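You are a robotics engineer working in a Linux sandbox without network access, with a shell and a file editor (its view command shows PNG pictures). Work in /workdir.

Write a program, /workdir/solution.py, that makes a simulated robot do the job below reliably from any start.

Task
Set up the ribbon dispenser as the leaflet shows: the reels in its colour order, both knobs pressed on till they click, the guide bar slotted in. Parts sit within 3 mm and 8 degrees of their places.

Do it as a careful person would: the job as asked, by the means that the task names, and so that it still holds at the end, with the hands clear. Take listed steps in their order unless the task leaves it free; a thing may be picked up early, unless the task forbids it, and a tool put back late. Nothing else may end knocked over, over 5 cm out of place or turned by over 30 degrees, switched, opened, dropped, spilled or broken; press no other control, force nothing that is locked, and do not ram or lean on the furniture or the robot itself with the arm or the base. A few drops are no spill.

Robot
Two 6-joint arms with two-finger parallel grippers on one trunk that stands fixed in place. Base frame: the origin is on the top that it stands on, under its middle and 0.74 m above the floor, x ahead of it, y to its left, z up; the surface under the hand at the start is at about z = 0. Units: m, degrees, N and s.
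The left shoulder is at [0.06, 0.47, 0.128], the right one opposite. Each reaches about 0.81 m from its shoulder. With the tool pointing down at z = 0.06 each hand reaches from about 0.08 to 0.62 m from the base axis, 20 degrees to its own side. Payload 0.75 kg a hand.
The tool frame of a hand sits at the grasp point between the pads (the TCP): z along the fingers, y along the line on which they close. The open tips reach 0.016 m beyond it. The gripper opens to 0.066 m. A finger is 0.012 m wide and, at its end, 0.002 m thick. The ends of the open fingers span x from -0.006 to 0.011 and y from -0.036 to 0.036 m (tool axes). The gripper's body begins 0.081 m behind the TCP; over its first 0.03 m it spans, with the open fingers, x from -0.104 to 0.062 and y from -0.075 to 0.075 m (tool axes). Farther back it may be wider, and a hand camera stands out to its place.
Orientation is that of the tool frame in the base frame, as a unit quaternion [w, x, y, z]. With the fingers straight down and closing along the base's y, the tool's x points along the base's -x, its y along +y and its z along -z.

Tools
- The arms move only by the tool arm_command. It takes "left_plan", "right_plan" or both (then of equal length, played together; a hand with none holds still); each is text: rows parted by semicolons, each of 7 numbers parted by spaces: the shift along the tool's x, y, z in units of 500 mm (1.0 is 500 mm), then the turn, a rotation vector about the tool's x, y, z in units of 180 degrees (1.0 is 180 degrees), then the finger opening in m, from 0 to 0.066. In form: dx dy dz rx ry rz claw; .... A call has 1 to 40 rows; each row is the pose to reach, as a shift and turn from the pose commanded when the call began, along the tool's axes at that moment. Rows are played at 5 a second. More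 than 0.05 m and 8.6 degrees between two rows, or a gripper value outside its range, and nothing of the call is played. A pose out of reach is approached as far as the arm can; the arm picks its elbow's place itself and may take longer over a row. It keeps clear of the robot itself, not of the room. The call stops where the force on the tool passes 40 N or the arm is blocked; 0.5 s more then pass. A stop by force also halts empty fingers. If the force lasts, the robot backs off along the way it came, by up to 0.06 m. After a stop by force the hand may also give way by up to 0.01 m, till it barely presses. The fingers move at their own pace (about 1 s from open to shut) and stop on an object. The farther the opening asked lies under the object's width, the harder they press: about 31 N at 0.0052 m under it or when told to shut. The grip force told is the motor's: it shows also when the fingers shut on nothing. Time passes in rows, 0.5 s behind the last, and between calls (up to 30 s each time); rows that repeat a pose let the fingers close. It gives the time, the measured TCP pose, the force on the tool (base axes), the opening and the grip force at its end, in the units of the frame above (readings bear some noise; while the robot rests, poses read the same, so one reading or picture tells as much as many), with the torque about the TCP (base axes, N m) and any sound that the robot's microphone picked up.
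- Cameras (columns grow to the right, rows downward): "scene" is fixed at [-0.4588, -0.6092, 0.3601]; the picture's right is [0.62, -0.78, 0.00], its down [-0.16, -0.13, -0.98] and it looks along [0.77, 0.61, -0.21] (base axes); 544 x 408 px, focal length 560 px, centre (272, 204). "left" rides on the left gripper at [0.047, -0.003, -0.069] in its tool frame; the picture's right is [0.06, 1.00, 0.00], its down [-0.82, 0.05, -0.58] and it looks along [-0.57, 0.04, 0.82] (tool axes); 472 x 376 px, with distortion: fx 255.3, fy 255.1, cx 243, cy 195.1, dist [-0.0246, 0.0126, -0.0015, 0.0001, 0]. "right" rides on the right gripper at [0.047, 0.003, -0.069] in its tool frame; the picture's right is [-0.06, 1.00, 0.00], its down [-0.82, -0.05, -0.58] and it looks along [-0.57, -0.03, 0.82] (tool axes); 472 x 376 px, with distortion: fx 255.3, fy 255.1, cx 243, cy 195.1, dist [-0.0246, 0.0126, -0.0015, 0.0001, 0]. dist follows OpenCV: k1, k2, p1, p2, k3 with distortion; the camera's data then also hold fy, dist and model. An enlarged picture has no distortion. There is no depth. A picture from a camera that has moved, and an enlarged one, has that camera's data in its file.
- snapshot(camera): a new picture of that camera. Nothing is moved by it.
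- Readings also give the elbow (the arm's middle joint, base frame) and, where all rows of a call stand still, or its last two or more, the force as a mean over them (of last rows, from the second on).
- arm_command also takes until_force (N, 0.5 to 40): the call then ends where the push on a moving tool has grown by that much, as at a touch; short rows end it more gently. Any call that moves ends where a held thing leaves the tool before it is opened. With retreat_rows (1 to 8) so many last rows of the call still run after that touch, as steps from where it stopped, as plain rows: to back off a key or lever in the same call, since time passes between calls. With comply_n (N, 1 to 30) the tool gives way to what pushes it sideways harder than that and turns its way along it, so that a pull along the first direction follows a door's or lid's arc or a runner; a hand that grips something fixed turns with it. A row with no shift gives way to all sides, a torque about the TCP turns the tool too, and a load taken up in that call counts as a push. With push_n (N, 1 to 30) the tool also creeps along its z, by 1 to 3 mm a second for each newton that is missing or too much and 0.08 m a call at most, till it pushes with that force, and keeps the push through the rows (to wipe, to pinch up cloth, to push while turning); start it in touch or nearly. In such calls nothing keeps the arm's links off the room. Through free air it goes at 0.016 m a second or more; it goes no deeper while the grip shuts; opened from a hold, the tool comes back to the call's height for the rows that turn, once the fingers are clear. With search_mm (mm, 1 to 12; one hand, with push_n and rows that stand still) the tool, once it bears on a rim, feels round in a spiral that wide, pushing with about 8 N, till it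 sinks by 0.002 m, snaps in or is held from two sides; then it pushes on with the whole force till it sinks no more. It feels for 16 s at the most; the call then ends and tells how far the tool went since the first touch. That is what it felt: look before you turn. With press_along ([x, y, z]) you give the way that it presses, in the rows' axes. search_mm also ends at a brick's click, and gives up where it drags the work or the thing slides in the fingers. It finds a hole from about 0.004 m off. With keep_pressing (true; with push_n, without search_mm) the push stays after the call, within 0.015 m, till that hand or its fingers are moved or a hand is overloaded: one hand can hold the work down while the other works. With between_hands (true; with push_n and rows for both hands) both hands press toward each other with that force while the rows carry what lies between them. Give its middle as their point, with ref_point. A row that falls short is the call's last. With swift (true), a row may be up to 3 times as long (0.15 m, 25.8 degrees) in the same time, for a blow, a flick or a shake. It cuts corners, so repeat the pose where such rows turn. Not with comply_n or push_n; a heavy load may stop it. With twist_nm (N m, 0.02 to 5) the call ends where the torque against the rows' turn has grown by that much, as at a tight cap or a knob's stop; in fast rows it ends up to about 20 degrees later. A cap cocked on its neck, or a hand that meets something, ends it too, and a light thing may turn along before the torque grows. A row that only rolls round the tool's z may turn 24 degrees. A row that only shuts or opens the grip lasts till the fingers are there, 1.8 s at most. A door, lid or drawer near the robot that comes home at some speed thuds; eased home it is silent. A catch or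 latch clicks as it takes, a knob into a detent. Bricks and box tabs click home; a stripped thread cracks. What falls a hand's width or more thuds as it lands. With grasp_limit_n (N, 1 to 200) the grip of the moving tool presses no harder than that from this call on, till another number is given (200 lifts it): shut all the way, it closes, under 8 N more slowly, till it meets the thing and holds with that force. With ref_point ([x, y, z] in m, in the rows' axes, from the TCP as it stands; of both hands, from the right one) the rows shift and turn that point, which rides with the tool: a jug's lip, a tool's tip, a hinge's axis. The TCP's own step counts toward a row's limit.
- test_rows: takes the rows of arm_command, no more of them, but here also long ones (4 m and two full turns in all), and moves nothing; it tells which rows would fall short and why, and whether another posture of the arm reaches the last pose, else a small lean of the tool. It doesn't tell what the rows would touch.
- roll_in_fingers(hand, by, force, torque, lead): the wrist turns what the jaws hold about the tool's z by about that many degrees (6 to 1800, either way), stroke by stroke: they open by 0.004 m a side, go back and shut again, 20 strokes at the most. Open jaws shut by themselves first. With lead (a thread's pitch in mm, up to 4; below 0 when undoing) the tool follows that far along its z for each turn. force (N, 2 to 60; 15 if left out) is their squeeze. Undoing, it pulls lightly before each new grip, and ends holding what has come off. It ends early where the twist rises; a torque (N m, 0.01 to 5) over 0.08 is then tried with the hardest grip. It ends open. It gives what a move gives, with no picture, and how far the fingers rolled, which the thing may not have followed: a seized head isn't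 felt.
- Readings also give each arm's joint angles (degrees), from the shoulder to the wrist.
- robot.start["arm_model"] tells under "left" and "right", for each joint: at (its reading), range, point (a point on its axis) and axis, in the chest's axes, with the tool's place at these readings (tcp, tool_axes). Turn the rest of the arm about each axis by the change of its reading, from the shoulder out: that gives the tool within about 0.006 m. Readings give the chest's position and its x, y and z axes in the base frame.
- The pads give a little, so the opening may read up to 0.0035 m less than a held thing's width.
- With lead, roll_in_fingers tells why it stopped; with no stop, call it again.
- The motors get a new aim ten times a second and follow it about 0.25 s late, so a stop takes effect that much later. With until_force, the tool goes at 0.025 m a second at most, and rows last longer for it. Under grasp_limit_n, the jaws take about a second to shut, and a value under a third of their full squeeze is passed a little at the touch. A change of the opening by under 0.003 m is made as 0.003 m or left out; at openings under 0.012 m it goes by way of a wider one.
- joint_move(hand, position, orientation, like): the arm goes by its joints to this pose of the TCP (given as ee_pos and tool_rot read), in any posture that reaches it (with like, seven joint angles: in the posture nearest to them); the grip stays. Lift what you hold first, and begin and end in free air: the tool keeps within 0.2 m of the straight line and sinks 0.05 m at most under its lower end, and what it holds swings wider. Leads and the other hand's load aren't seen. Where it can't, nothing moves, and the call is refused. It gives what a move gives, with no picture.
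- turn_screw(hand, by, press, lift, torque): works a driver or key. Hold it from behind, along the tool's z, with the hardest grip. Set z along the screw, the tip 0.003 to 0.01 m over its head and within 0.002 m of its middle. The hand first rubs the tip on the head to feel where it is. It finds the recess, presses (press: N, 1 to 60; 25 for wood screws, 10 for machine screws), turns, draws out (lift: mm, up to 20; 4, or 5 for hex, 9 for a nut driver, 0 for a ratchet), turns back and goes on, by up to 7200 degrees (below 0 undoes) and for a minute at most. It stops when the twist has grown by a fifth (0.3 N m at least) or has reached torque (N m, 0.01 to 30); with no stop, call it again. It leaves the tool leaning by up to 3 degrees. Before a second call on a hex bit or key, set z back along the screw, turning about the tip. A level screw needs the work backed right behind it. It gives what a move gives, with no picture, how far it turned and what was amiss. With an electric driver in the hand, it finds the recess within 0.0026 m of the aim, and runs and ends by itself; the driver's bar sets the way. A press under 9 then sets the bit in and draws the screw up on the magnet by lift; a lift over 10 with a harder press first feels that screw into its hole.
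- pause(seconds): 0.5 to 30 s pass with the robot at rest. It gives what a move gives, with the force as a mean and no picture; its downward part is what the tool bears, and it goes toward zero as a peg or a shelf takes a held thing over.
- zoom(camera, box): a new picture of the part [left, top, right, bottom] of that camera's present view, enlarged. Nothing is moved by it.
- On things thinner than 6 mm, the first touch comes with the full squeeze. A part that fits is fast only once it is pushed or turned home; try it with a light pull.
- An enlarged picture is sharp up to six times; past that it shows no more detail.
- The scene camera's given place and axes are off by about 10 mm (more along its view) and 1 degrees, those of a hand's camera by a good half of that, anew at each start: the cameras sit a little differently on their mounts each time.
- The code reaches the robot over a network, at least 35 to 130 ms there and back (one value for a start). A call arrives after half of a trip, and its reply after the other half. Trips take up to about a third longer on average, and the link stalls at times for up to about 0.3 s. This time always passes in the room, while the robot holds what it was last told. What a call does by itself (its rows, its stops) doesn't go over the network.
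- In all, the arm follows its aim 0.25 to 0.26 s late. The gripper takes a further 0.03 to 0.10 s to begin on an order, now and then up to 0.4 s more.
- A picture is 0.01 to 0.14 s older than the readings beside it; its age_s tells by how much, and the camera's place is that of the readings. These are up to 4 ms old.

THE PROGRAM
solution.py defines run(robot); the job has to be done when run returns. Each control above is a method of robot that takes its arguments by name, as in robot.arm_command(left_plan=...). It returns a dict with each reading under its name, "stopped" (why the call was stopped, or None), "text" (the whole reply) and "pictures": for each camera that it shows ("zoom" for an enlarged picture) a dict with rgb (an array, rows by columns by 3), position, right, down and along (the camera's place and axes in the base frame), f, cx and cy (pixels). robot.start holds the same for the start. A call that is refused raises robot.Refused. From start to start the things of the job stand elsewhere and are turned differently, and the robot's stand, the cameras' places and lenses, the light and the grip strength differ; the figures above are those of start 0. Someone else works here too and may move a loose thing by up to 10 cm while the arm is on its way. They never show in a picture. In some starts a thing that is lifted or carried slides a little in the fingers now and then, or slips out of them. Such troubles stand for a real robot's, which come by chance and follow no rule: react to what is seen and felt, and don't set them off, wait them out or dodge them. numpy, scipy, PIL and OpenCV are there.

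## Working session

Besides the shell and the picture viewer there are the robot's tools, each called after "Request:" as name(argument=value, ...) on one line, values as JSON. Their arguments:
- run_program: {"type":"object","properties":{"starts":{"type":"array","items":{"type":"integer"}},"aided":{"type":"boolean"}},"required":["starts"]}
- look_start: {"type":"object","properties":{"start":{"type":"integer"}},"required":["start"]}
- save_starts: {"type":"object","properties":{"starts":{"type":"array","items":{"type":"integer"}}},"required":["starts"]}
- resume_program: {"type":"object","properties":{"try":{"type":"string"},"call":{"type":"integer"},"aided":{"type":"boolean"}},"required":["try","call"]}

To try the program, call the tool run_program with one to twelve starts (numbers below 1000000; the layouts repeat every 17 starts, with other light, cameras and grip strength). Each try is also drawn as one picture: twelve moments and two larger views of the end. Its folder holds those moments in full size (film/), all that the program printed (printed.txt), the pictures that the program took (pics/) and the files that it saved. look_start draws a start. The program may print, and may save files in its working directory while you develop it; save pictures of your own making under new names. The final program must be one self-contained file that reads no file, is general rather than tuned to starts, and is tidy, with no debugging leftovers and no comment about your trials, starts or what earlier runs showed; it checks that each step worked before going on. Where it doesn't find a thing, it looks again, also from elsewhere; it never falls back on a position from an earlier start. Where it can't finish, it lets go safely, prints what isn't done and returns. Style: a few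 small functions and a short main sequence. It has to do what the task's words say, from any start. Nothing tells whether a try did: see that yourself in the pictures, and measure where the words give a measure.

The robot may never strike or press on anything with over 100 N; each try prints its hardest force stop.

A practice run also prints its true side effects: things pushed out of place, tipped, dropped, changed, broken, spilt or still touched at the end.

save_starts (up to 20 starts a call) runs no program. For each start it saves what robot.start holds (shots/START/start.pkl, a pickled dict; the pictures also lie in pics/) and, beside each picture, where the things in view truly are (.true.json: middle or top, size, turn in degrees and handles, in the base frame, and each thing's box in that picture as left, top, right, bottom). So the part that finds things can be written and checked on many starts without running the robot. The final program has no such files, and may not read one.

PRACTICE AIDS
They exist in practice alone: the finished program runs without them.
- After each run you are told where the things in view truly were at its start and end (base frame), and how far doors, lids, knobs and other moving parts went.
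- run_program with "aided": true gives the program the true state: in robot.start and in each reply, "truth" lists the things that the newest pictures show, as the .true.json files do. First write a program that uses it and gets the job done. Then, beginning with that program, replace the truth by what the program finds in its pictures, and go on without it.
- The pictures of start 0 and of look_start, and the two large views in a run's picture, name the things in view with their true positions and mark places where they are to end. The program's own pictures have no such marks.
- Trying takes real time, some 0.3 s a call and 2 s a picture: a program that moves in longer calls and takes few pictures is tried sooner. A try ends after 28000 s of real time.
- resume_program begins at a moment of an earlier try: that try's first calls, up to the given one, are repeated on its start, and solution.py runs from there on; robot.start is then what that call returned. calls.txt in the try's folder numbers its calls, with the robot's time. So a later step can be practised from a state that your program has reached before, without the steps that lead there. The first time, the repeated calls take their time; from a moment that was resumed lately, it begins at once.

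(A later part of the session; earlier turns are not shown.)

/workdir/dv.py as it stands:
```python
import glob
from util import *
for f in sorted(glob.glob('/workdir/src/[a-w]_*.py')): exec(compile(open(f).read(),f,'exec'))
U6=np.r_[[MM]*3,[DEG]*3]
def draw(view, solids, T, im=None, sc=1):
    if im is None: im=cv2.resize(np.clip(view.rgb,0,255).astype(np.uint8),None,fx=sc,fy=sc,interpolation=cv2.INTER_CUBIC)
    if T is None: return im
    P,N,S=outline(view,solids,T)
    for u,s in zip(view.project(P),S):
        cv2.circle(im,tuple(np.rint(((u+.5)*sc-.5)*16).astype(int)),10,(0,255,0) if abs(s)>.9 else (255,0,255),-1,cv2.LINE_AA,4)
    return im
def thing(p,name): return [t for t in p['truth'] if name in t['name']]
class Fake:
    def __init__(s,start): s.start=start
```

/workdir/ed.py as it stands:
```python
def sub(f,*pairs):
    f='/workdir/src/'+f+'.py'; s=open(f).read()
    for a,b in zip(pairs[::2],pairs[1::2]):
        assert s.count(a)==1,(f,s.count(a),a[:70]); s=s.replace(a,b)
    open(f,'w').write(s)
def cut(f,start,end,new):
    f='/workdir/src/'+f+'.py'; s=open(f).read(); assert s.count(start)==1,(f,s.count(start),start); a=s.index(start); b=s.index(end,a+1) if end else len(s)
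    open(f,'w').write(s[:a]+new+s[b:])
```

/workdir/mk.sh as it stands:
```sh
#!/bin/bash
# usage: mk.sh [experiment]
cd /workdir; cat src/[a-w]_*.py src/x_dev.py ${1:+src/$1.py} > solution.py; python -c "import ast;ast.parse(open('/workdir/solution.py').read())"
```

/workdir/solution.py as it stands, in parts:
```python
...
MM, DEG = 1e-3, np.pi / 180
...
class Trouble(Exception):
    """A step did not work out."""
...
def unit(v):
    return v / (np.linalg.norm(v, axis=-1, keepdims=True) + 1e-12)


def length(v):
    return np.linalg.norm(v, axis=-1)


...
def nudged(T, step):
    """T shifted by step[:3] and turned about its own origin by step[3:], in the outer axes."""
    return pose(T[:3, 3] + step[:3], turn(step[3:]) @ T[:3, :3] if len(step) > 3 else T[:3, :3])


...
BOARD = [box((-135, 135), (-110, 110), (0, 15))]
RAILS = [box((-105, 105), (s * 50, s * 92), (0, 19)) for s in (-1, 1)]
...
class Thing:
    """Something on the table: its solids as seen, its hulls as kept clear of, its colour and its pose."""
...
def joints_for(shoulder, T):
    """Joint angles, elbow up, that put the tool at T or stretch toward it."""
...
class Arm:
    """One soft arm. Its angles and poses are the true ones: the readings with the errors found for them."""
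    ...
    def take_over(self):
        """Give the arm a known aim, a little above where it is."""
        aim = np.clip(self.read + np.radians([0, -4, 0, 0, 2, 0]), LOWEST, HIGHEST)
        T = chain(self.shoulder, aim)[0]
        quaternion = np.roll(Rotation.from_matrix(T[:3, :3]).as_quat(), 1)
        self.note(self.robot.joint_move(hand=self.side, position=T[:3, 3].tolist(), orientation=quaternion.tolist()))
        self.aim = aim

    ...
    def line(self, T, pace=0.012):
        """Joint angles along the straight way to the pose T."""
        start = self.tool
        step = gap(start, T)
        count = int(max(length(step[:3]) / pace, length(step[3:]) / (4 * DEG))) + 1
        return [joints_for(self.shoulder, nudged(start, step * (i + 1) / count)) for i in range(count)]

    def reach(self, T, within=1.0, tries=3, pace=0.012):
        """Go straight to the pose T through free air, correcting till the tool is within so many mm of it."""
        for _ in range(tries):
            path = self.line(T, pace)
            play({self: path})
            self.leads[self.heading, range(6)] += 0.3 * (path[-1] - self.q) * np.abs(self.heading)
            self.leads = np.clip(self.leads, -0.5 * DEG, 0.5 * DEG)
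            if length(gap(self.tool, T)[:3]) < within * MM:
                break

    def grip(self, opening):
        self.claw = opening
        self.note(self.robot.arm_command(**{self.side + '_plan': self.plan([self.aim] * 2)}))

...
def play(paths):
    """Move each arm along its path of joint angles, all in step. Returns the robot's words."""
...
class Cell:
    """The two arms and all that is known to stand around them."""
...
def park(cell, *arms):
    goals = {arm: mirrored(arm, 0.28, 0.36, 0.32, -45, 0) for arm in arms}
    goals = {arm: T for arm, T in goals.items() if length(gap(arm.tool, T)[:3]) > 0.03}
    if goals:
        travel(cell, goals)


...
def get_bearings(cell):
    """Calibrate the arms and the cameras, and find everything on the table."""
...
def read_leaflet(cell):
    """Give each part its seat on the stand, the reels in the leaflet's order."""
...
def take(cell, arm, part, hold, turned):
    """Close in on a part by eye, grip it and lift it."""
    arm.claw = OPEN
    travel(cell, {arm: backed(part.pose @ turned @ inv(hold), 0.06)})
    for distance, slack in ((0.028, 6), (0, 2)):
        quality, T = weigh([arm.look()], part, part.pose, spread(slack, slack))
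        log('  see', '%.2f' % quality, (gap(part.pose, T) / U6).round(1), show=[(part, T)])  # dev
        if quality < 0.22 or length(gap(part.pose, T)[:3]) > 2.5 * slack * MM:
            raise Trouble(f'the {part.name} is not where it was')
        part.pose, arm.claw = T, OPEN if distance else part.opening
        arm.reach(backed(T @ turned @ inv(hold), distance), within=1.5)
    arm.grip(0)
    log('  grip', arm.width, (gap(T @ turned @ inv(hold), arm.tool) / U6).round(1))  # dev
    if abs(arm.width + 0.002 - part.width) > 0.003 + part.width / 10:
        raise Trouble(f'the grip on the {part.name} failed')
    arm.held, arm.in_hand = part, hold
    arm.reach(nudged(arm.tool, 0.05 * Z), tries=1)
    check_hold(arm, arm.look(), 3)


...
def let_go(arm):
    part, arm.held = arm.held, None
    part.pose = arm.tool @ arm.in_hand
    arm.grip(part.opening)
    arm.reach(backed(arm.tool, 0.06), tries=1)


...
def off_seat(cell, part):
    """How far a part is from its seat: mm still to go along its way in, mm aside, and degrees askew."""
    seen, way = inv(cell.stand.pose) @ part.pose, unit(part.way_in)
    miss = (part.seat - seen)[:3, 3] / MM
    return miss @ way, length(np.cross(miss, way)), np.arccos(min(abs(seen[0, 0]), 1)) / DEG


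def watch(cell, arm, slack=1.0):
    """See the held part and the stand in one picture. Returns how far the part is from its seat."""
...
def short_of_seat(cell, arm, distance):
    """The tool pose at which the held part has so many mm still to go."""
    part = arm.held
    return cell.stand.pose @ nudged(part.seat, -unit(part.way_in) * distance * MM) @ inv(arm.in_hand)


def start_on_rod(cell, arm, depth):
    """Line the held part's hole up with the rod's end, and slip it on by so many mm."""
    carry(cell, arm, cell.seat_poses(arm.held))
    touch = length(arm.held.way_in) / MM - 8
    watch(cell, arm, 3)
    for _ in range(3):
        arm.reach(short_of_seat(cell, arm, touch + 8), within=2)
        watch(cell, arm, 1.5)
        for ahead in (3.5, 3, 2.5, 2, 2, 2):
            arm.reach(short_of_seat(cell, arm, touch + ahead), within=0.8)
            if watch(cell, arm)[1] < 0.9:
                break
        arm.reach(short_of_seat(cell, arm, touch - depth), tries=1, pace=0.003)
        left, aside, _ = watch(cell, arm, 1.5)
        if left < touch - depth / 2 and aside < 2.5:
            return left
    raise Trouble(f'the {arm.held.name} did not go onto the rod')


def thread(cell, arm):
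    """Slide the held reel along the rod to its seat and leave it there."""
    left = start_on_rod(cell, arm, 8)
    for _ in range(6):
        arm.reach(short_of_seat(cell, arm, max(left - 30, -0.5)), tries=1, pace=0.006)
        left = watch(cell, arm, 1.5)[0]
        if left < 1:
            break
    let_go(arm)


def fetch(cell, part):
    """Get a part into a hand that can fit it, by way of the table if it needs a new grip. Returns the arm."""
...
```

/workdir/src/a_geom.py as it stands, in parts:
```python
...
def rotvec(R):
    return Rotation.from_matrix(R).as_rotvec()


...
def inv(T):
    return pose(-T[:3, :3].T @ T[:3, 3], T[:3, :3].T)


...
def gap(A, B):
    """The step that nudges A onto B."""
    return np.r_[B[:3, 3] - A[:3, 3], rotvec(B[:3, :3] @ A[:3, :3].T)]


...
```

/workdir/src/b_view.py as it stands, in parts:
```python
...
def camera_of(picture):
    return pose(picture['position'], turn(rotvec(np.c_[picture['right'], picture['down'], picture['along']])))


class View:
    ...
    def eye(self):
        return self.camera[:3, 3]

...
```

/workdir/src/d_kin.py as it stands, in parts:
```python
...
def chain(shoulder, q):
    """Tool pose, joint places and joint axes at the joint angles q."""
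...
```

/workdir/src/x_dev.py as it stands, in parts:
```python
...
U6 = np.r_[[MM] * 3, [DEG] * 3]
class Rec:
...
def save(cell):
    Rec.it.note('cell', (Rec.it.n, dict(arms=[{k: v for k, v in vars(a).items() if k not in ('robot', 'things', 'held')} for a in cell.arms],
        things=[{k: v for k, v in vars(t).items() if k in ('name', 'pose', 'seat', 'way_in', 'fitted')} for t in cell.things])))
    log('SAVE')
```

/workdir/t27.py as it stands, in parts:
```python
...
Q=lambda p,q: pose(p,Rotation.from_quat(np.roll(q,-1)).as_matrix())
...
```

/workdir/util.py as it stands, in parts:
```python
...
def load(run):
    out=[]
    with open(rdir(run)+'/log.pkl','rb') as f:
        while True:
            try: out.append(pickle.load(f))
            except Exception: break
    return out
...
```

View /workdir/start0/pics/000_scene.png

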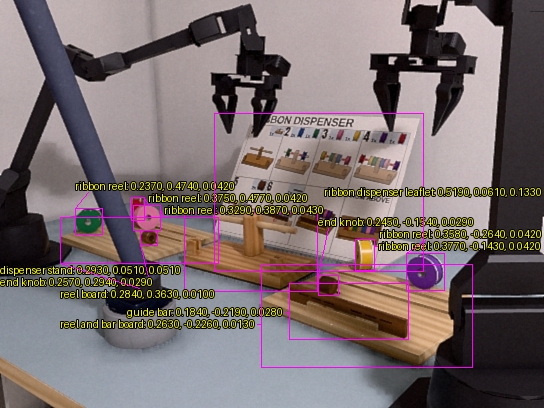

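```bash
cd /workdir && python t27.py 11 12 right 108 165
```

```text
108 15 pre 39.36 48.64 -81.71 21.72 16.70 -59.70 | cmd 40.21 49.69 -83.50 22.21 17.07 -61.02 | moved 40.07 48.46 -82.10 22.17 16.48 -60.73 | lag  0.14  1.23 -1.40  0.05  0.59 -0.29 [-7.2, -18.0, -5.1]
110 6 pre -0.37  3.83  3.92 -0.00 -6.49  0.46 | cmd -0.43  4.77  4.37 -0.08 -7.84  0.48 | moved -0.37  4.09  4.45  0.09 -7.72 -0.06 | lag -0.06  0.68 -0.08 -0.17 -0.12  0.53 [-6.0, -15.2, -1.4]
111 2 pre  0.47 -1.06 -1.01 -0.20 -0.14  0.61 | cmd  0.47 -1.06 -1.01 -0.20 -0.14  0.61 | moved  0.18  0.05 -1.13 -0.19  0.34  0.29 | lag  0.28 -1.11  0.13 -0.01 -0.48  0.32 [0.4, -2.2, -5.3]
113 2 pre  1.76 -1.44  0.95 -4.34  1.16  2.32 | cmd  1.76 -1.44  0.95 -4.34  1.16  2.32 | moved  1.62 -0.60  0.43 -4.31  1.06  1.99 | lag  0.14 -0.83  0.52 -0.03  0.10  0.33 [6.7, 20.6, 0.4]
114 2 pre -0.33  0.91  0.59  0.04  0.14 -0.00 | cmd -0.33  0.91  0.59  0.04  0.14 -0.00 | moved -0.04  0.05  1.03  0.02 -0.57 -0.04 | lag -0.29  0.86 -0.44  0.02  0.71  0.04 [0.0, 1.3, 0.5]
115 2 pre -0.31  0.04 -1.10  0.02  0.92  0.04 | cmd -0.31  0.04 -1.10  0.02  0.92  0.04 | moved -0.08 -0.07 -0.58 -0.22  0.90  0.07 | lag -0.23  0.11 -0.52  0.24  0.02 -0.03 [-3.6, -7.8, -2.3]
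117 2 pre -0.25 -1.10  0.54  0.38 -0.82 -0.43 | cmd -0.25 -1.10  0.54  0.38 -0.82 -0.43 | moved -0.06 -0.33  0.20  0.41 -0.64 -0.08 | lag -0.19 -0.77  0.34 -0.03 -0.18 -0.35 [3.3, 14.8, -1.4]
118 2 pre  0.04  0.95  0.41 -0.12  0.01 -0.37 | cmd  0.04  0.95  0.41 -0.12  0.01 -0.37 | moved  0.01  0.14  0.91 -0.11 -0.38 -0.23 | lag  0.04  0.82 -0.50 -0.00  0.40 -0.15 [3.0, 9.2, 1.8]
119 2 pre  0.04 -0.02 -1.05  0.07  0.54  0.48 | cmd  0.04 -0.02 -1.05  0.07  0.54  0.48 | moved  0.03 -0.04  0.06  0.05 -0.10  0.13 | lag  0.01  0.03 -1.11  0.02  0.65  0.36 [2.7, 6.9, -1.1]
121 2 pre -0.24 -1.03 -1.00  0.19  0.58 -0.22 | cmd -0.24 -1.03 -1.00  0.19  0.58 -0.22 | moved -0.04 -0.62  0.12  0.16 -0.00  0.01 | lag -0.20 -0.42 -1.12  0.03  0.58 -0.23 [-0.8, 2.8, -5.2]
122 2 pre  0.02  1.27 -1.28  0.01  0.66  0.02 | cmd  0.02  1.27 -1.28  0.01  0.66  0.02 | moved -0.03  0.07 -0.31  0.03  0.40 -0.06 | lag  0.05  1.20 -0.97 -0.02  0.26  0.08 [-4.0, -14.2, -0.9]
123 2 pre  0.27  1.32 -1.03 -0.02 -0.31  0.42 | cmd  0.27  1.32 -1.03 -0.02 -0.31  0.42 | moved  0.02  0.03  0.09 -0.03 -0.62  0.00 | lag  0.25  1.29 -1.13  0.01  0.31  0.42 [-4.2, -13.7, -0.7]
125 2 pre -0.18  0.09  0.16  0.05  0.47 -0.08 | cmd -0.18  0.09  0.16  0.05  0.47 -0.08 | moved -0.00  0.04  0.51  0.09 -0.13  0.04 | lag -0.17  0.05 -0.35 -0.04  0.60 -0.13 [4.4, 13.7, 1.4]
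126 2 pre  0.04  0.05 -1.28 -0.10  0.68  0.48 | cmd  0.04  0.05 -1.28 -0.10  0.68  0.48 | moved -0.00  0.01 -0.57 -0.19  0.90  0.26 | lag  0.04  0.04 -0.71  0.09 -0.22  0.22 [-2.5, -9.2, -4.7]
127 2 pre  0.04  0.04  0.22  0.14 -0.67 -0.35 | cmd  0.04  0.04  0.22  0.14 -0.67 -0.35 | moved  0.04 -0.02  0.18 -0.06 -0.97  0.05 | lag  0.01  0.05  0.05  0.20  0.30 -0.40 [4.6, 13.9, 0.5]
129 2 pre -0.27 -0.84  0.37  0.56  0.30 -0.57 | cmd -0.27 -0.84  0.37  0.56  0.30 -0.57 | moved -0.04  0.14 -0.25  0.23  0.76 -0.09 | lag -0.23 -0.97  0.62  0.33 -0.46 -0.48 [1.4, 8.1, -2.0]
131 2 pre  0.27  1.29 -1.23 -0.77  0.31  0.12 | cmd  0.27  1.29 -1.23 -0.77  0.31  0.12 | moved  0.01  0.27 -0.50 -0.75  0.01 -0.05 | lag  0.25  1.02 -0.74 -0.02  0.31  0.17 [-5.0, -16.9, -1.9]
132 2 pre  0.48 -0.03  0.32 -0.02  0.39  0.49 | cmd  0.48 -0.03  0.32 -0.02  0.39  0.49 | moved  0.34  0.17 -0.31 -0.12  0.33  0.35 | lag  0.14 -0.19  0.63  0.11  0.06  0.14 [4.8, 13.1, 1.3]
133 2 pre -0.30 -1.00  0.75  0.25 -0.05 -0.51 | cmd -0.30 -1.00  0.75  0.25 -0.05 -0.51 | moved -0.04 -0.07  0.09  0.12  0.38 -0.04 | lag -0.26 -0.93  0.66  0.12 -0.43 -0.47 [1.6, 7.6, -3.4]
135 5 pre  0.56 -3.00  4.54 -0.23 -2.16  0.81 | cmd  0.61 -3.67  5.78 -0.29 -2.77  0.91 | moved  0.02 -2.60  4.48 -0.40 -2.69  0.61 | lag  0.59 -1.07  1.31  0.11 -0.08  0.30 [8.6, 21.0, 1.0]
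137 2 pre -1.14  2.62 -3.26  2.53  0.44 -1.61 | cmd -1.14  2.62 -3.26  2.53  0.44 -1.61 | moved -0.72  1.76 -2.72  2.12  0.44 -0.97 | lag -0.42  0.86 -0.53  0.41 -0.00 -0.63 [-7.2, -16.1, -2.9]
139 2 pre -0.51 -2.74  4.11  1.32 -1.88 -0.72 | cmd -0.51 -2.74  4.11  1.32 -1.88 -0.72 | moved -0.05 -1.75  3.13  1.04 -1.43 -0.19 | lag -0.46 -0.99  0.98  0.28 -0.44 -0.53 [6.5, 19.5, -0.1]
140 2 pre -0.51 -1.02  1.07  0.30 -0.58 -0.55 | cmd -0.51 -1.02  1.07  0.30 -0.58 -0.55 | moved -0.10  0.09 -0.14  0.11 -0.04 -0.03 | lag -0.41 -1.10  1.20  0.19 -0.54 -0.52 [6.2, 18.4, 0.2]
141 2 pre -0.43 -1.16  1.33 -0.05 -0.66 -0.05 | cmd -0.43 -1.16  1.33 -0.05 -0.66 -0.05 | moved -0.05 -0.34  0.88  0.01 -0.54 -0.04 | lag -0.38 -0.82  0.45 -0.06 -0.13 -0.01 [6.5, 18.8, -1.0]
143 2 pre  0.23  1.35 -1.59 -0.96  0.84  0.68 | cmd  0.23  1.35 -1.59 -0.96  0.84  0.68 | moved  0.02  0.53 -1.02 -1.07  0.79  0.74 | lag  0.22  0.82 -0.57  0.11  0.05 -0.07 [-5.0, -16.4, -1.3]
144 2 pre  0.54 -1.09  0.93  0.30 -0.01 -0.83 | cmd  0.54 -1.09  0.93  0.30 -0.01 -0.83 | moved  0.24 -0.20  0.56  0.18 -0.20 -0.28 | lag  0.30 -0.89  0.37  0.12  0.18 -0.55 [8.0, 20.5, -0.5]
145 2 pre -0.02  0.04 -1.08 -0.05  0.24 -0.57 | cmd -0.02  0.04 -1.08 -0.05  0.24 -0.57 | moved  0.03 -0.02 -0.18 -0.06 -0.22 -0.26 | lag -0.05  0.06 -0.90  0.01  0.47 -0.31 [-2.0, -7.1, -3.4]
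147 2 pre -0.23  1.08 -1.17 -0.55  0.93  0.56 | cmd -0.23  1.08 -1.17 -0.55  0.93  0.56 | moved -0.06  0.25 -0.67 -0.64  0.87  0.40 | lag -0.17  0.83 -0.51  0.08  0.07  0.16 [-3.9, -8.7, -1.6]
148 2 pre  0.51 -1.02  0.89  0.04 -0.33 -0.02 | cmd  0.51 -1.02  0.89  0.04 -0.33 -0.02 | moved  0.16 -0.08  0.23  0.11 -0.14  0.14 | lag  0.34 -0.94  0.66 -0.07 -0.19 -0.16 [6.8, 18.4, -0.5]
150 2 pre -0.43 -1.21  1.19  0.70 -0.63 -0.83 | cmd -0.43 -1.21  1.19  0.70 -0.63 -0.83 | moved -0.06 -0.19  0.31  0.38 -0.24 -0.58 | lag -0.37 -1.02  0.88  0.32 -0.39 -0.25 [3.5, 13.6, -0.2]
152 2 pre -0.12  1.14 -1.09 -0.64  0.68  0.73 | cmd -0.12  1.14 -1.09 -0.64  0.68  0.73 | moved  0.02  0.19 -0.59 -0.18  0.58  0.10 | lag -0.14  0.94 -0.50 -0.46  0.10  0.63 [-5.6, -15.8, -1.4]
153 2 pre  0.50  0.05  0.89 -0.61 -0.05  0.77 | cmd  0.50  0.05  0.89 -0.61 -0.05  0.77 | moved  0.20 -0.05  0.66 -0.81 -0.25  0.48 | lag  0.30  0.09  0.23  0.20  0.20  0.29 [6.0, 13.7, 2.3]
154 2 pre -0.02  1.00 -1.11  0.53  0.33 -0.02 | cmd -0.02  1.00 -1.11  0.53  0.33 -0.02 | moved -0.04  0.21 -0.73  0.37  0.49 -0.08 | lag  0.02  0.79 -0.38  0.16 -0.16  0.06 [-5.4, -16.2, -1.7]
156 2 pre -0.43 -1.29  1.26  0.71 -1.06 -0.60 | cmd -0.43 -1.29  1.26  0.71 -1.06 -0.60 | moved -0.25 -0.72  1.08  0.76 -1.04 -0.34 | lag -0.18 -0.57  0.18 -0.06 -0.01 -0.26 [6.8, 20.2, -0.7]
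157 2 pre  0.41  1.26 -0.94 -0.27  0.29  0.43 | cmd  0.41  1.26 -0.94 -0.27  0.29  0.43 | moved  0.10  0.38 -0.46 -0.19  0.26  0.04 | lag  0.31  0.88 -0.48 -0.09  0.03  0.39 [-5.0, -17.0, -2.4]
159 5 pre  0.94 -2.43  3.45 -1.09 -1.30  1.38 | cmd  1.07 -2.94  4.38 -1.40 -1.57  1.62 | moved  0.40 -2.25  3.89 -1.49 -2.13  1.08 | lag  0.66 -0.69  0.50  0.09  0.57  0.55 [9.6, 19.7, -1.1]
161 2 pre  0.99  4.33 -6.75 -2.78  4.86  1.24 | cmd  0.99  4.33 -6.75 -2.78  4.86  1.24 | moved  0.79  2.92 -5.05 -2.68  3.91  1.26 | lag  0.20  1.41 -1.69 -0.09  0.95 -0.02 [-4.3, -17.5, -2.0]
162 2 pre -0.46  1.57 -2.04 -0.12  1.22 -0.76 | cmd -0.46  1.57 -2.04 -0.12  1.22 -0.76 | moved -0.07  0.64 -1.19 -0.32  0.97 -0.19 | lag -0.39  0.93 -0.86  0.20  0.25 -0.58 [-6.8, -17.6, -1.7]
164 2 pre -0.14 -2.30  3.13  0.14 -1.07  0.24 | cmd -0.14 -2.30  3.13  0.14 -1.07  0.24 | moved  0.01 -1.46  2.67  0.05 -0.97  0.03 | lag -0.15 -0.84  0.46  0.09 -0.11  0.21 [5.8, 18.9, -0.4]
165 2 pre  0.49 -0.04 -0.01 -0.04 -0.15  0.48 | cmd  0.49 -0.04 -0.01 -0.04 -0.15  0.48 | moved  0.14 -0.08  0.38 -0.15 -0.23  0.63 | lag  0.35  0.04 -0.39  0.11  0.08 -0.15 [-1.5, -3.6, -1.4]
[  72.   42.  -36.   -8.   63. -153.] [ 0.      8.9383  3.8642  0.0821  0.234  -0.    ] [0.32   0.8357 0.5205 0.12   0.1    0.3   ]
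```

```bash
cd /workdir && cat > res.py <<'EOF'
"""res.py run start [call] exp : build solution.py resuming from the cell saved at that call (lists saves without a call)"""
from util import *
import sys, base64, zlib, subprocess
run=(int(sys.argv[1]),int(sys.argv[2])); S={v[0]:v[1] for n,kw,v in load(run) if n=='note' and kw=='cell'}
if len(sys.argv)<4: print(list(S)); sys.exit()
subprocess.run(['./mk.sh',sys.argv[4]])
open('solution.py','a').write('\nSTATE=%r\nCALL=%d\n'%(base64.b64encode(zlib.compress(pickle.dumps(S[int(sys.argv[3])]))),int(sys.argv[3])))
EOF
cat >> src/x_dev.py <<'EOF'
def restore(robot):
    import base64, zlib
    d = pickle.loads(zlib.decompress(base64.b64decode(STATE)))
    def init(self, robot, side, things):
        vars(self).update(d['arms'][side == 'right'], robot=robot, things=things, held=None)
    Arm.__init__ = init; cell = Cell(robot)
    cell.things += [Thing('board', BOARD, wood, BOARD + RAILS) for t in d['things'] if t['name'] == 'board']
    for t, v in zip(cell.things, d['things']): vars(t).update(v)
    cell.reels.sort(key=lambda reel: abs(reel.seat[0, 3]))
    return cell
def begin(robot):
    robot = Rec(robot)
    if 'STATE' in globals(): return restore(robot)
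    cell = Cell(robot)
    for arm in cell.arms: arm.take_over()
    park(cell, *cell.arms)
    get_bearings(cell); read_leaflet(cell); save(cell)
    return cell
EOF
cat >> dv.py <<'EOF'
def log(*a,**k): pass
EOF
cat > /tmp/e.py <<'EOF'
from ed import *
cut('e_arm','    def reach(self','    def grip(self','''    def reach(self, T, within=np.inf, pace=0.012):
        """Go straight to the pose T. Where that misses by more than so many mm, come again with a run-up."""
        path = self.line(T, pace)
        run_up = joints_for(self.shoulder, nudged(T, 0.008 * unit((self.tool - T)[:3, 3])))
        for _ in range(4):
            play({self: path})
            miss = length((self.tool - T)[:3, 3]) / MM
            if within < np.inf:
                self.leads[self.heading, range(6)] += 0.4 * (path[-1] - self.q) * np.abs(self.heading)
                self.leads = np.clip(self.leads, -0.5 * DEG, 0.5 * DEG)
                log('    miss', ((self.tool - T)[:3, 3] / MM).round(1), self.heading)  # dev
            if miss < within:
                break
            path = [run_up, run_up, (run_up + path[-1]) / 2, path[-1]]

''')
sub('i_do',"0.05 * Z), tries=1)","0.05 * Z))","0.06), tries=1)","0.06))","* Z), tries=1)\n    let_go","* Z))\n    let_go","-0.5)), tries=1, pace","-0.5)), pace")
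cut('i_do',"    for _ in range(3):\n        arm.reach(short","    raise Trouble(f'the {arm.held.name} did not go","""    for _ in range(10):
        arm.reach(short_of_seat(cell, arm, touch + 14))
        watch(cell, arm, 1.5)
        for ahead in (8, 2.5):
            arm.reach(short_of_seat(cell, arm, touch + ahead), within=5)
        if watch(cell, arm)[1] < 1.3:
            arm.reach(short_of_seat(cell, arm, touch - depth), pace=0.003)
            left, aside, _ = watch(cell, arm, 1.5)
            if left < touch - depth / 2 and aside < 2.5:
                return left
""")
sub('i_do',"start_on_rod(cell, arm, 8)","start_on_rod(cell, arm, 5)")
EOF
PYTHONPATH=. python /tmp/e.py
cat > src/y6.py <<'EOF'
def run(robot):
    cell = begin(robot)
    for reel in cell.reels:
        if max(np.abs(off_seat(cell, reel))) < 5: continue
        try:
            arm = fetch(cell, reel); thread(cell, arm); print(reel.name, 'ok'); save(cell)
        except Trouble as e:
            log('TROUBLE', e); print(reel.name, e); break
EOF
python res.py 11 12; python res.py 11 12 96 y6; sed -n 92,100p runs/011_start12/calls.txt | cut -c1-150
```

```text
[49, 96]
92 147.4 s snapshot
93 149.0 s arm_command
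94 149.1 s snapshot
95 151.2 s arm_command
96 153.0 s arm_command
97 157.5 s arm_command
98 161.1 s arm_command
99 161.2 s snapshot
100 162.6 s arm_command
```

Request:
resume_program(try="011_start12", call=96, aided=true)

```text
start 12: the program ran to its end; ended at 209 s after 63 calls; force stops 0; side effects: ribbons blue is still touched; picture: runs/012_start12/film.png
truly, at the start (base frame, m): dispenser stand middle [0.225, 0.028, 0.051], turned 47.0 degrees; ribbon reel middle [0.416, 0.237, 0.024], turned 149.0 degrees; ribbon reel middle [0.37, -0.266, 0.042], turned -99.0 degrees; ribbon reel middle [0.384, 0.372, 0.041], turned -22.0 degrees; ribbon reel middle [0.367, -0.377, 0.042], turned -42.0 degrees; ribbon reel middle [0.246, 0.436, 0.042], turned -46.0 degrees; ribbon reel middle [0.268, -0.159, 0.042], turned 62.0 degrees; guide bar middle [0.198, -0.287, 0.028], turned -87.0 degrees; end knob middle [0.256, 0.242, 0.029], turned 1.0 degrees; end knob middle [0.25, -0.216, 0.029], turned -178.0 degrees; reel and bar board middle [0.278, -0.284, 0.013], turned -87.0 degrees; ribbon dispenser leaflet middle [0.525, 0.015, 0.133], turned -90.0 degrees; reel board middle [0.28, 0.312, 0.01], turned -89.0 degrees
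truly, at the end (base frame, m): dispenser stand middle [0.225, 0.029, 0.051], turned 47.0 degrees; ribbon reel middle [0.416, 0.237, 0.024], turned 149.0 degrees; ribbon reel middle [0.363, -0.265, 0.042], turned -98.0 degrees; ribbon reel middle [0.199, 0.023, 0.083], turned 47.0 degrees; ribbon reel middle [0.287, 0.119, 0.083], turned 47.0 degrees; ribbon reel middle [0.246, 0.436, 0.042], turned -46.0 degrees; ribbon reel middle [0.262, -0.154, 0.041], turned 62.0 degrees; guide bar middle [0.198, -0.287, 0.028], turned -87.0 degrees; end knob middle [0.256, 0.242, 0.029], turned 1.0 degrees; end knob middle [0.25, -0.216, 0.029], turned -178.0 degrees; reel board middle [0.28, 0.312, 0.01], turned -89.0 degrees; ribbon dispenser leaflet middle [0.525, 0.015, 0.133], turned -90.0 degrees; reel and bar board middle [0.278, -0.284, 0.013], turned -87.0 degrees
blue reel the blue reel did not go onto the rod
```

```bash
cd /workdir && grep -v "hold\|stand" runs/012_start12/log.txt | head -70
```

```text
 153s c0 p-1 move blue reel right cost -0.3 pitch -20 False
 161s c3 p0   see 0.59 [-0.5 -0.2  0.9  1.6 -2.6  0.1]
 162s c4 p0     miss [-0.8 -0.1  0.4] [-1  1  1 -1 -1  1]
 162s c5 p1   see 0.58 [ 0.1  0.2  0.3 -0.7  0.2  0. ]
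 164s c6 p1     miss [ 0.2 -0.7 -1.9] [-1  1  1 -1 -1  1]
 166s c7 p1     miss [1.1 0.2 0.2] [-1  1  1 -1 -1  1]
 167s c8 p1   grip 0.0518 [ 1.5  0.1 -0.1  0.  -0.1 -0. ]
 172s c12 p3   off [82.5 60.4  0.6]
 175s c14 p4   off [99.1  2.1  0.2]
 176s c15 p4     miss [ 0.7 -0.7  1. ] [-1 -1  1  1 -1 -1]
 177s c16 p4     miss [-1.4  0.5 -0.2] [ 1 -1  1  1 -1  0]
 177s c17 p5   off [87.6  3.9  0.3]
 178s c19 p6   off [97.9  3.6  0.5]
 179s c20 p6     miss [-1.6  0.5 -0.4] [ 1 -1  1 -1  1  1]
 180s c21 p6     miss [ 0.3 -0.4  0.4] [ 1 -1  1 -1 -1  1]
 180s c22 p7   off [87.8  1.8  0.3]
 181s c24 p8   off [98.2  3.2  0.5]
 183s c25 p8     miss [-1.4 -1.   0.3] [ 1 -1  1 -1 -1  1]
 184s c26 p8     miss [ 0.3 -0.6  0.1] [ 1 -1  1  1 -1  1]
 184s c27 p9   off [87.9  1.8  0.3]
 185s c29 p10   off [97.6  1.9  0.6]
 186s c30 p10     miss [-1.2  1.9  1.4] [ 1  1 -1 -1  1  1]
 187s c31 p10     miss [ 0.5 -0.4 -0.3] [ 1 -1  1 -1 -1  1]
 187s c32 p11   off [88.1  1.7  0.3]
 188s c34 p12   off [97.8  2.1  0.4]
 189s c35 p12     miss [-1.8  0.9  0.2] [ 1 -1  1 -1  1  1]
 190s c36 p12     miss [ 0.4  0.8 -0.3] [ 1 -1  1 -1 -1  1]
 190s c37 p13   off [89.3  2.6  0.3]
 191s c39 p14   off [97.3  1.9  0.2]
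 192s c40 p14     miss [-0.2  1.9  2.3] [ 1  1 -1 -1  1  1]
 194s c41 p14     miss [ 0.9  1.1 -0.6] [ 1 -1  1 -1 -1  1]
 194s c42 p15   off [89.5  2.2  0.3]
 195s c44 p16   off [97.3  1.7  0.3]
 196s c45 p16     miss [-0.2 -1.6 -0.4] [ 1 -1  1 -1  1  1]
 197s c46 p16     miss [0.7 0.8 0.5] [ 1 -1  1 -1 -1  1]
 197s c47 p17   off [89.   2.1  0.3]
 198s c49 p18   off [98.2  2.4  0.2]
 199s c50 p18     miss [0.2 1.5 0.7] [ 1 -1  1 -1 -1  1]
 200s c51 p18     miss [ 0.2 -0.6 -0.5] [ 1 -1  1 -1 -1  1]
 200s c52 p19   off [87.9  2.   0.1]
 201s c54 p20   off [92.  10.5  1.4]
 202s c55 p20     miss [-2.7 -2.4 -6.5] [ 1  0 -1 -1  1  1]
 204s c56 p20     miss [-0.3 -2.7 -1.6] [ 1  1 -1  1  1 -1]
 205s c57 p20     miss [ 1.4 -1.5 -1.3] [ 1 -1  1 -1 -1  1]
 205s c58 p21   off [87.7  2.1  0.1]
 206s c60 p22   off [81.7 33.3  7.8]
 208s c61 p22     miss [ 0.4 -0.4  0.6] [ 1 -1  1 -1 -1  1]
 209s c62 p22     miss [-0.4 -0.4 -0.2] [ 1 -1  1 -1 -1  1]
 209s c63 p23   off [87.4  2.1  0.1]
 209s c63 p23 TROUBLE the blue reel did not go onto the rod
```

```bash
cd /workdir && sed -n 10,32p runs/012_start12/log.txt; tail -22 runs/012_start12/log.txt; cat > /tmp/t.py <<'EOF'
from t27 import *
run=(12,12); L=load(run); S=[v[1] for n,kw,v in load((11,12)) if n=='note' and kw=='cell'][0]['arms'][1]
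for n,kw,r in L:
    if n=='arm_command': last=r
    if n=='snapshot':
        p=r['pictures']['right']; print((gap(Q(last['right_ee_pos'],last['right_tool_rot']),camera_of(p)@inv(S['told_mount']))/U6).round(2), p.get('age_s'))
EOF
PYTHONPATH=. python /tmp/t.py
```

```text
 172s c12 p3   stand 0.67 [-0.6 -0.6  0.3 -0.   0.1 -0.1]
 172s c12 p3   off [82.5 60.4  0.6]
 175s c14 p4   hold 0.63 [-0.  -0.1  0.  -2.9 -0.1 -1.1]
 175s c14 p4   stand 0.80 [ 0.2  0.4  0.2  0.  -0.1 -0. ]
 175s c14 p4   off [99.1  2.1  0.2]
 176s c15 p4     miss [ 0.7 -0.7  1. ] [-1 -1  1  1 -1 -1]
 177s c16 p4     miss [-1.4  0.5 -0.2] [ 1 -1  1  1 -1  0]
 177s c17 p5   hold 0.57 [ 0.1  0.1 -0.1  0.4  0.1  0.2]
 177s c17 p5   stand 0.77 [-0.3 -0.6  0.3  0.1 -0.2 -0.1]
 177s c17 p5   off [87.6  3.9  0.3]
 178s c19 p6   hold 0.57 [-0.   0.   0.   0.8 -0.   0.3]
 178s c19 p6   stand 0.80 [ 0.3  0.5 -0.2  0.   0.   0. ]
 178s c19 p6   off [97.9  3.6  0.5]
 179s c20 p6     miss [-1.6  0.5 -0.4] [ 1 -1  1 -1  1  1]
 180s c21 p6     miss [ 0.3 -0.4  0.4] [ 1 -1  1 -1 -1  1]
 180s c22 p7   hold 0.58 [ 0.   0.  -0.   0.5  0.   0.2]
 180s c22 p7   stand 0.78 [-0.5 -0.4  0.1  0.1 -0.1 -0.1]
 180s c22 p7   off [87.8  1.8  0.3]
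 181s c24 p8   hold 0.58 [-0.   0.   0.   0.6  0.   0.2]
 181s c24 p8   stand 0.81 [ 0.7  0.5 -0.3 -0.   0.1  0.1]
 181s c24 p8   off [98.2  3.2  0.5]
 183s c25 p8     miss [-1.4 -1.   0.3] [ 1 -1  1 -1 -1  1]
 184s c26 p8     miss [ 0.3 -0.6  0.1] [ 1 -1  1  1 -1  1]
 200s c51 p18     miss [ 0.2 -0.6 -0.5] [ 1 -1  1 -1 -1  1]
 200s c52 p19   hold 0.62 [-0.   0.   0.   1.4 -0.1  0.5]
 200s c52 p19   stand 0.80 [-0.6 -0.4  0.1  0.1 -0.1  0. ]
 200s c52 p19   off [87.9  2.   0.1]
 201s c54 p20   hold 0.57 [ 0.1  0.1 -0.   2.1  0.1  0.8]
 201s c54 p20   stand 0.81 [ 0.3 -0.   0.  -0.1  0.1  0. ]
 201s c54 p20   off [92.  10.5  1.4]
 202s c55 p20     miss [-2.7 -2.4 -6.5] [ 1  0 -1 -1  1  1]
 204s c56 p20     miss [-0.3 -2.7 -1.6] [ 1  1 -1  1  1 -1]
 205s c57 p20     miss [ 1.4 -1.5 -1.3] [ 1 -1  1 -1 -1  1]
 205s c58 p21   hold 0.57 [-0.   0.   0.   0.3 -0.1  0.1]
 205s c58 p21   stand 0.82 [-0.2 -0.3 -0.   0.1 -0.1  0.1]
 205s c58 p21   off [87.7  2.1  0.1]
 206s c60 p22   hold 0.56 [ 0.4 -0.  -0.4  0.8 -2.8  0.6]
 206s c60 p22   stand 0.80 [ 0.4  0.5 -0.  -0.1 -0.1 -0.1]
 206s c60 p22   off [81.7 33.3  7.8]
 208s c61 p22     miss [ 0.4 -0.4  0.6] [ 1 -1  1 -1 -1  1]
 209s c62 p22     miss [-0.4 -0.4 -0.2] [ 1 -1  1 -1 -1  1]
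 209s c63 p23   hold 0.55 [-0.   0.1 -0.   0.4 -0.1  0.1]
 209s c63 p23   stand 0.85 [-0.3 -0.5 -0.   0.1  0.1  0.1]
 209s c63 p23   off [87.4  2.1  0.1]
 209s c63 p23 TROUBLE the blue reel did not go onto the rodTraceback (most recent call last):
  File "/tmp/t.py", line 1, in <module>
    from t27 import *
  File "/workdir/t27.py", line 1, in <module>
    from sc import *
  File "/workdir/sc.py", line 1, in <module>
    from dv import *
  File "/workdir/dv.py", line 2, in <module>
    from util import *
  File "/workdir/util.py", line 2, in <module>
    import pickle, numpy as np, cv2, glob
ModuleNotFoundError: No module named 'cv2'
```

```bash
cd /workdir && echo $PYTHONPATH; cp /tmp/t.py t29.py; python t29.py; cat > t27b.py <<'EOF'
from t27 import *
run=(12,12); L=load(run); S=[v[1] for n,kw,v in load((11,12)) if n=='note' and kw=='cell'][1]['arms'][1]
for i,(n,kw,r) in enumerate([l for l in L if l[0]!='note']):
    if n=='arm_command' and i>44: print(i,len(kw['right_plan'].split(';')),r['right_joint angles'],r['right_ee_pos'],kw['right_plan'].split(';')[-1], r['stopped'])
print(r['text'])
EOF
python t27b.py
```

```text
[-0.59  1.53 -0.21  0.04 -0.22 -0.01] 0.051
[-0.5   2.26 -0.07  0.05 -0.12 -0.03] 0.029
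[-0.75  2.03 -0.23  0.05 -0.12  0.01] 0.024
[-1.78  1.22 -0.17  0.22 -0.03  0.09] 0.026
[-1.91  1.41 -0.06  0.17 -0.    0.09] 0.052
[-1.97  1.15 -0.15  0.15 -0.07  0.05] 0.025
[-1.76  1.16 -0.03  0.27 -0.04  0.03] 0.033
[-2.18  1.04 -0.28  0.25  0.02  0.01] 0.052
[-1.95  1.07 -0.2   0.14 -0.07  0.07] 0.047
[-2.22  1.28 -0.33  0.09 -0.1   0.04] 0.047
[-1.81  0.98  0.03  0.1  -0.07  0.03] 0.021
[-2.01  1.51 -0.34  0.24 -0.12  0.04] 0.031
[-1.7   1.32 -0.03  0.19 -0.12  0.07] 0.026
[-1.89  1.36  0.06  0.06 -0.03 -0.04] 0.025
[-1.71  1.05 -0.4   0.15 -0.06  0.01] 0.03
[-1.82  1.46 -0.04  0.22 -0.11 -0.08] 0.053
[-2.01  1.15  0.    0.16 -0.06  0.04] 0.034
[-1.9   1.2  -0.61  0.16  0.02  0.01] 0.041
[-1.96  1.35 -0.41  0.14 -0.02  0.11] 0.022
[-1.96  1.24 -0.38  0.11 -0.02  0.04] 0.042
[-2.05  1.05 -0.43  0.06 -0.03  0.07] 0.036
[-1.68  0.85 -0.56  0.12 -0.03 -0.03] 0.038
[-1.89  0.79 -0.22  0.19 -0.02  0.01] 0.03
[-1.58  0.92 -0.62  0.1  -0.09  0.06] 0.036
45 2 [72.7, 50.6, 0.0, 38.8, -11.3, 72.1, -154.6] [0.2835, 0.1232, 0.0893]  -0.008626 -0.008662 -0.028694 -0.004043 0.002561 0.000170 0.000000 None
46 2 [73.0, 49.0, 0.0, 41.9, -11.6, 70.2, -154.4] [0.2806, 0.1216, 0.0902]  -0.005524 -0.003057 -0.003486 0.001513 0.003515 -0.000757 0.000000 None
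48 2 [72.9, 54.4, 0.0, 31.4, -12.8, 76.4, -155.9] [0.2883, 0.1277, 0.0912]  0.013297 0.012800 0.033355 -0.012332 -0.006573 -0.005337 0.000000 None
50 2 [73.4, 53.0, 0.0, 34.3, -13.4, 75.0, -155.1] [0.2839, 0.1263, 0.0893]  -0.004804 -0.011311 -0.028271 0.000409 0.004435 0.000644 0.000000 None
51 2 [73.7, 50.3, 0.0, 39.7, -13.7, 72.6, -154.2] [0.2801, 0.1203, 0.0881]  -0.011595 0.000080 -0.003418 0.000014 -0.000484 0.000360 0.000000 None
53 2 [73.7, 55.2, 0.0, 32.1, -14.9, 77.9, -155.6] [0.2858, 0.1213, 0.0786]  -0.001715 0.013070 0.048932 -0.015004 -0.013989 -0.008139 0.000000 None
55 2 [74.7, 55.0, 0.0, 32.1, -16.7, 78.3, -154.7] [0.2805, 0.1221, 0.0818]  0.005691 -0.012110 -0.036165 -0.005484 0.009711 0.000756 0.000000 None
56 5 [74.5, 54.2, 0.0, 32.7, -16.8, 77.8, -154.8] [0.2829, 0.1218, 0.0867]  -0.008202 -0.001909 0.015336 -0.000801 -0.004962 -0.005486 0.000000 None
57 2 [74.6, 52.0, 0.0, 36.9, -16.9, 75.5, -154.1] [0.2808, 0.1191, 0.087]  0.001867 0.003936 -0.029307 0.002020 0.008062 0.005224 0.000000 None
59 3 [74.2, 57.0, 0.0, 32.4, -16.8, 80.6, -156.1] [0.2834, 0.1097, 0.0558]  -0.046863 0.012097 0.093402 -0.016037 -0.037609 -0.013082 0.000000 None
61 4 [75.2, 52.0, 0.0, 37.5, -19.8, 73.4, -152.8] [0.2835, 0.124, 0.0883]  0.046472 -0.006440 -0.096131 0.008021 0.053304 0.010605 0.000000 None
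62 2 [75.6, 49.8, 0.0, 41.9, -20.0, 71.3, -152.2] [0.2789, 0.1201, 0.0875]  -0.010190 -0.001231 -0.003747 0.000310 0.000252 -0.000720 0.000000 None
taken
```

```bash
cd /workdir && cat > t29.py <<'EOF'
from t27 import *
for run in ((11,12),(11,0),(11,5)):
  L=load(run)
  for side in ('left','right'):
    sh=np.add(L[0][2]['chest position'],L[0][2]['arm_model'][side]['point'][1]); A=[];B=[];E=[];F=[];G=[]
    for n,kw,r in L:
        if n=='arm_command':
            last=r; q=np.radians(np.delete(r[side+'_joint angles'],2)-[0,0,90,0,0,0])*([-1,1,1,-1,1,-1] if side=='left' else 1)
            T=Q(last[side+'_ee_pos'],last[side+'_tool_rot']); E.append(gap(chain(sh,q)[0],T)/U6)
        if n=='snapshot' and kw['camera']==side:
            p=r['pictures'][side]; A.append(np.c_[T[:3,:3],np.eye(3)]); B.append(np.array(p['position'])-T[:3,3]); G.append(rotvec(T[:3,:3].T@camera_of(p)[:3,:3])/DEG)
    A=np.vstack(A);B=np.concatenate(B); x=np.linalg.lstsq(A,B,rcond=None)[0]
    print(run,side,'ee-FK',np.mean(E,0).round(2),np.std(E,0).round(2),'\n   cam-ee',(x/MM).round(1),((A@x-B).reshape(-1,3).std(0)/MM).round(2),np.std(G,0).round(2), L[0][2]['chest position'], L[0][2]['chest axes'][0])
print(p['position'],p['right'],last['right_ee_pos'],last['right_tool_rot'])
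print([(r['chest position'],r['chest axes'][0]) for n,kw,r in L if n=='arm_command'][:6])
EOF
python t29.py
```

```text
(11, 12) left ee-FK [-0.01  0.02 -0.12 -0.02 -0.03  0.06] [0.21 0.2  0.29 0.05 0.05 0.05] 
   cam-ee [ 47.   -2.8 -68.5  -0.4   0.1   0.3] [0.16 0.18 0.13] [0.07 0.07 0.04] [0.0001, 0.0, 0.1282] [1.0, 0.0004, 0.0]
(11, 12) right ee-FK [-0.12  0.01 -0.24 -0.01  0.02 -0.05] [0.23 0.2  0.32 0.06 0.07 0.06] 
   cam-ee [ 47.    2.9 -68.4  -0.9   0.9   0.7] [0.15 0.18 0.16] [0.08 0.08 0.05] [0.0001, 0.0, 0.1282] [1.0, 0.0004, 0.0]
(11, 0) left ee-FK [-0.01 -0.28  0.02 -0.02 -0.01  0.03] [0.23 0.22 0.26 0.07 0.06 0.05] 
   cam-ee [ 47.   -2.8 -68.6  -0.4   0.    0.2] [0.18 0.16 0.18] [0.08 0.09 0.05] [0.0, 0.0002, 0.128] [1.0, 0.0004, 0.0]
(11, 0) right ee-FK [ 0.04 -0.18 -0.04  0.03 -0.04 -0.05] [0.2  0.22 0.25 0.07 0.07 0.06] 
   cam-ee [ 47.    2.8 -68.5  -1.1   0.4   0.5] [0.19 0.16 0.16] [0.08 0.07 0.06] [0.0, 0.0002, 0.128] [1.0, 0.0004, 0.0]
(11, 5) left ee-FK [-0.2  -0.14 -0.1  -0.03  0.    0.  ] [0.2  0.18 0.22 0.05 0.06 0.05] 
   cam-ee [ 47.   -2.8 -68.5  -0.1  -0.2   0.3] [0.15 0.14 0.15] [0.07 0.08 0.04] [0.0002, 0.0001, 0.1281] [1.0, 0.0, 0.0]
(11, 5) right ee-FK [-0.22 -0.1  -0.15 -0.01  0.02 -0.02] [0.25 0.23 0.25 0.07 0.07 0.07] 
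   cam-ee [ 47.1   2.8 -68.6  -0.8  -0.4   0.3] [0.15 0.15 0.16] [0.07 0.08 0.04] [0.0002, 0.0001, 0.1281] [1.0, 0.0, 0.0]
[0.2413 0.0062 0.1622] [ 0.3359 -0.9384 -0.0807] [0.288, -0.3549, 0.3207] [0.022, -0.365, 0.931, -0.007]
[([0.0002, 0.0001, 0.1281], [1.0, 0.0, 0.0]), ([0.0002, 0.0001, 0.1281], [1.0, 0.0, 0.0]), ([0.0002, 0.0001, 0.1281], [1.0, 0.0, 0.0]), ([0.0002, 0.0001, 0.1281], [1.0, 0.0, 0.0]), ([0.0002, 0.0001, 0.1281], [1.0, 0.0, 0.0]), ([0.0002, 0.0001, 0.1281], [1.0, 0.0, 0.0])]
```

```bash
cd /workdir && cat t28.py src/y5.py; ls runs | tail -12
```

```text
from sh import *
D=[]
for s in (0,5,12,6):
    run=(10,s); P=pics(run)
    for k,p in enumerate(P):
        if p['zoom']:
            v,_=getview(run,k-1); z=View(p,v.camera,v.masks,[],[x[1]['gains'] for n,kw,x in load(run) if n=='note' and kw=='view' and x[0]==k-1][0])
            kn=min([t for t in v.things if t.name=='knob'],key=lambda t:length(t.pose[:3,3]-v.eye)); y=kn.pose[1,3]
            D.append((z,pose(kn.pose[:3,3],turn(Z*-np.sign(y)*np.pi/2)),s,y>0))
def K(a=3,r=12,c=1,h=6.5,L=11.5): 
    S=[lathe([(-L,r),(a-L,14),(L-c,14),(L,14-c)]),lathe([(0,h),(L+.05,h)],sides=20,tone=.5)]; return Thing('k',S,brown,S[:1])
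k=K(); D=[(z,fit([z],k,fit([z],k,T,spread(4,5))[1],spread(2,3))[1],s,y) for z,T,s,y in D]
def sc(**kw): k=K(**kw); return round(np.mean([fit([z],k,T,spread(1,2))[0] for z,T,*_ in D]),3)
for kw in [{},dict(a=2),dict(a=4),dict(r=11),dict(r=11.5),dict(r=12.5),dict(c=.6),dict(c=1.4),dict(h=6.2),dict(h=7),dict(L=11.25),dict(L=11.75)]: print(kw,sc(**kw))
print([(round(fit([z],k,T,spread(2,3))[0],2).item(),round(fit([z],k,T@pose(R=turn(Z*np.pi)),spread(2,3))[0],2).item()) for z,T,*_ in D])
mont([draw(z,k,T) for z,T,*_ in D[:12]],4,.9)
def run(robot):
    robot = Rec(robot); cell = Cell(robot)
    for arm in cell.arms: arm.take_over()
    park(cell, *cell.arms); robot.snapshot(camera='scene')
    robot.note('tag', 'cal'); calibrate(cell)
    robot.note('cal', {a.side: dict(errors=a.errors, mount=a.mount, told_mount=a.told_mount, shoulder=a.shoulder) for a in cell.arms}); robot.note('stand', cell.stand.pose)
    robot.note('tag', 'survey'); park(cell, *cell.arms)
    for spot in SURVEY:
        travel(cell, {arm: mirrored(arm, *spot) for arm in cell.arms})
        for arm in cell.arms: arm.look()
    robot.note('tag', 'leaflet'); arm = cell.arms[1]
    c = [t for t in robot.snapshot(camera='right')['truth'] + robot.start['truth'] if 'leaflet' in t['name']][0]['centre']
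    travel(cell, {arm: pose((c[0] - 0.2, c[1] - 0.1, 0.26), DOWN @ turn(Y * -30 * DEG))}); arm.look()
    robot.zoom(camera='right', box=[120, 0, 330, 168])
009_start16
009_start2
009_start3
009_start4
010_start0
010_start12
010_start5
010_start6
011_start0
011_start12
011_start5
012_start12
```

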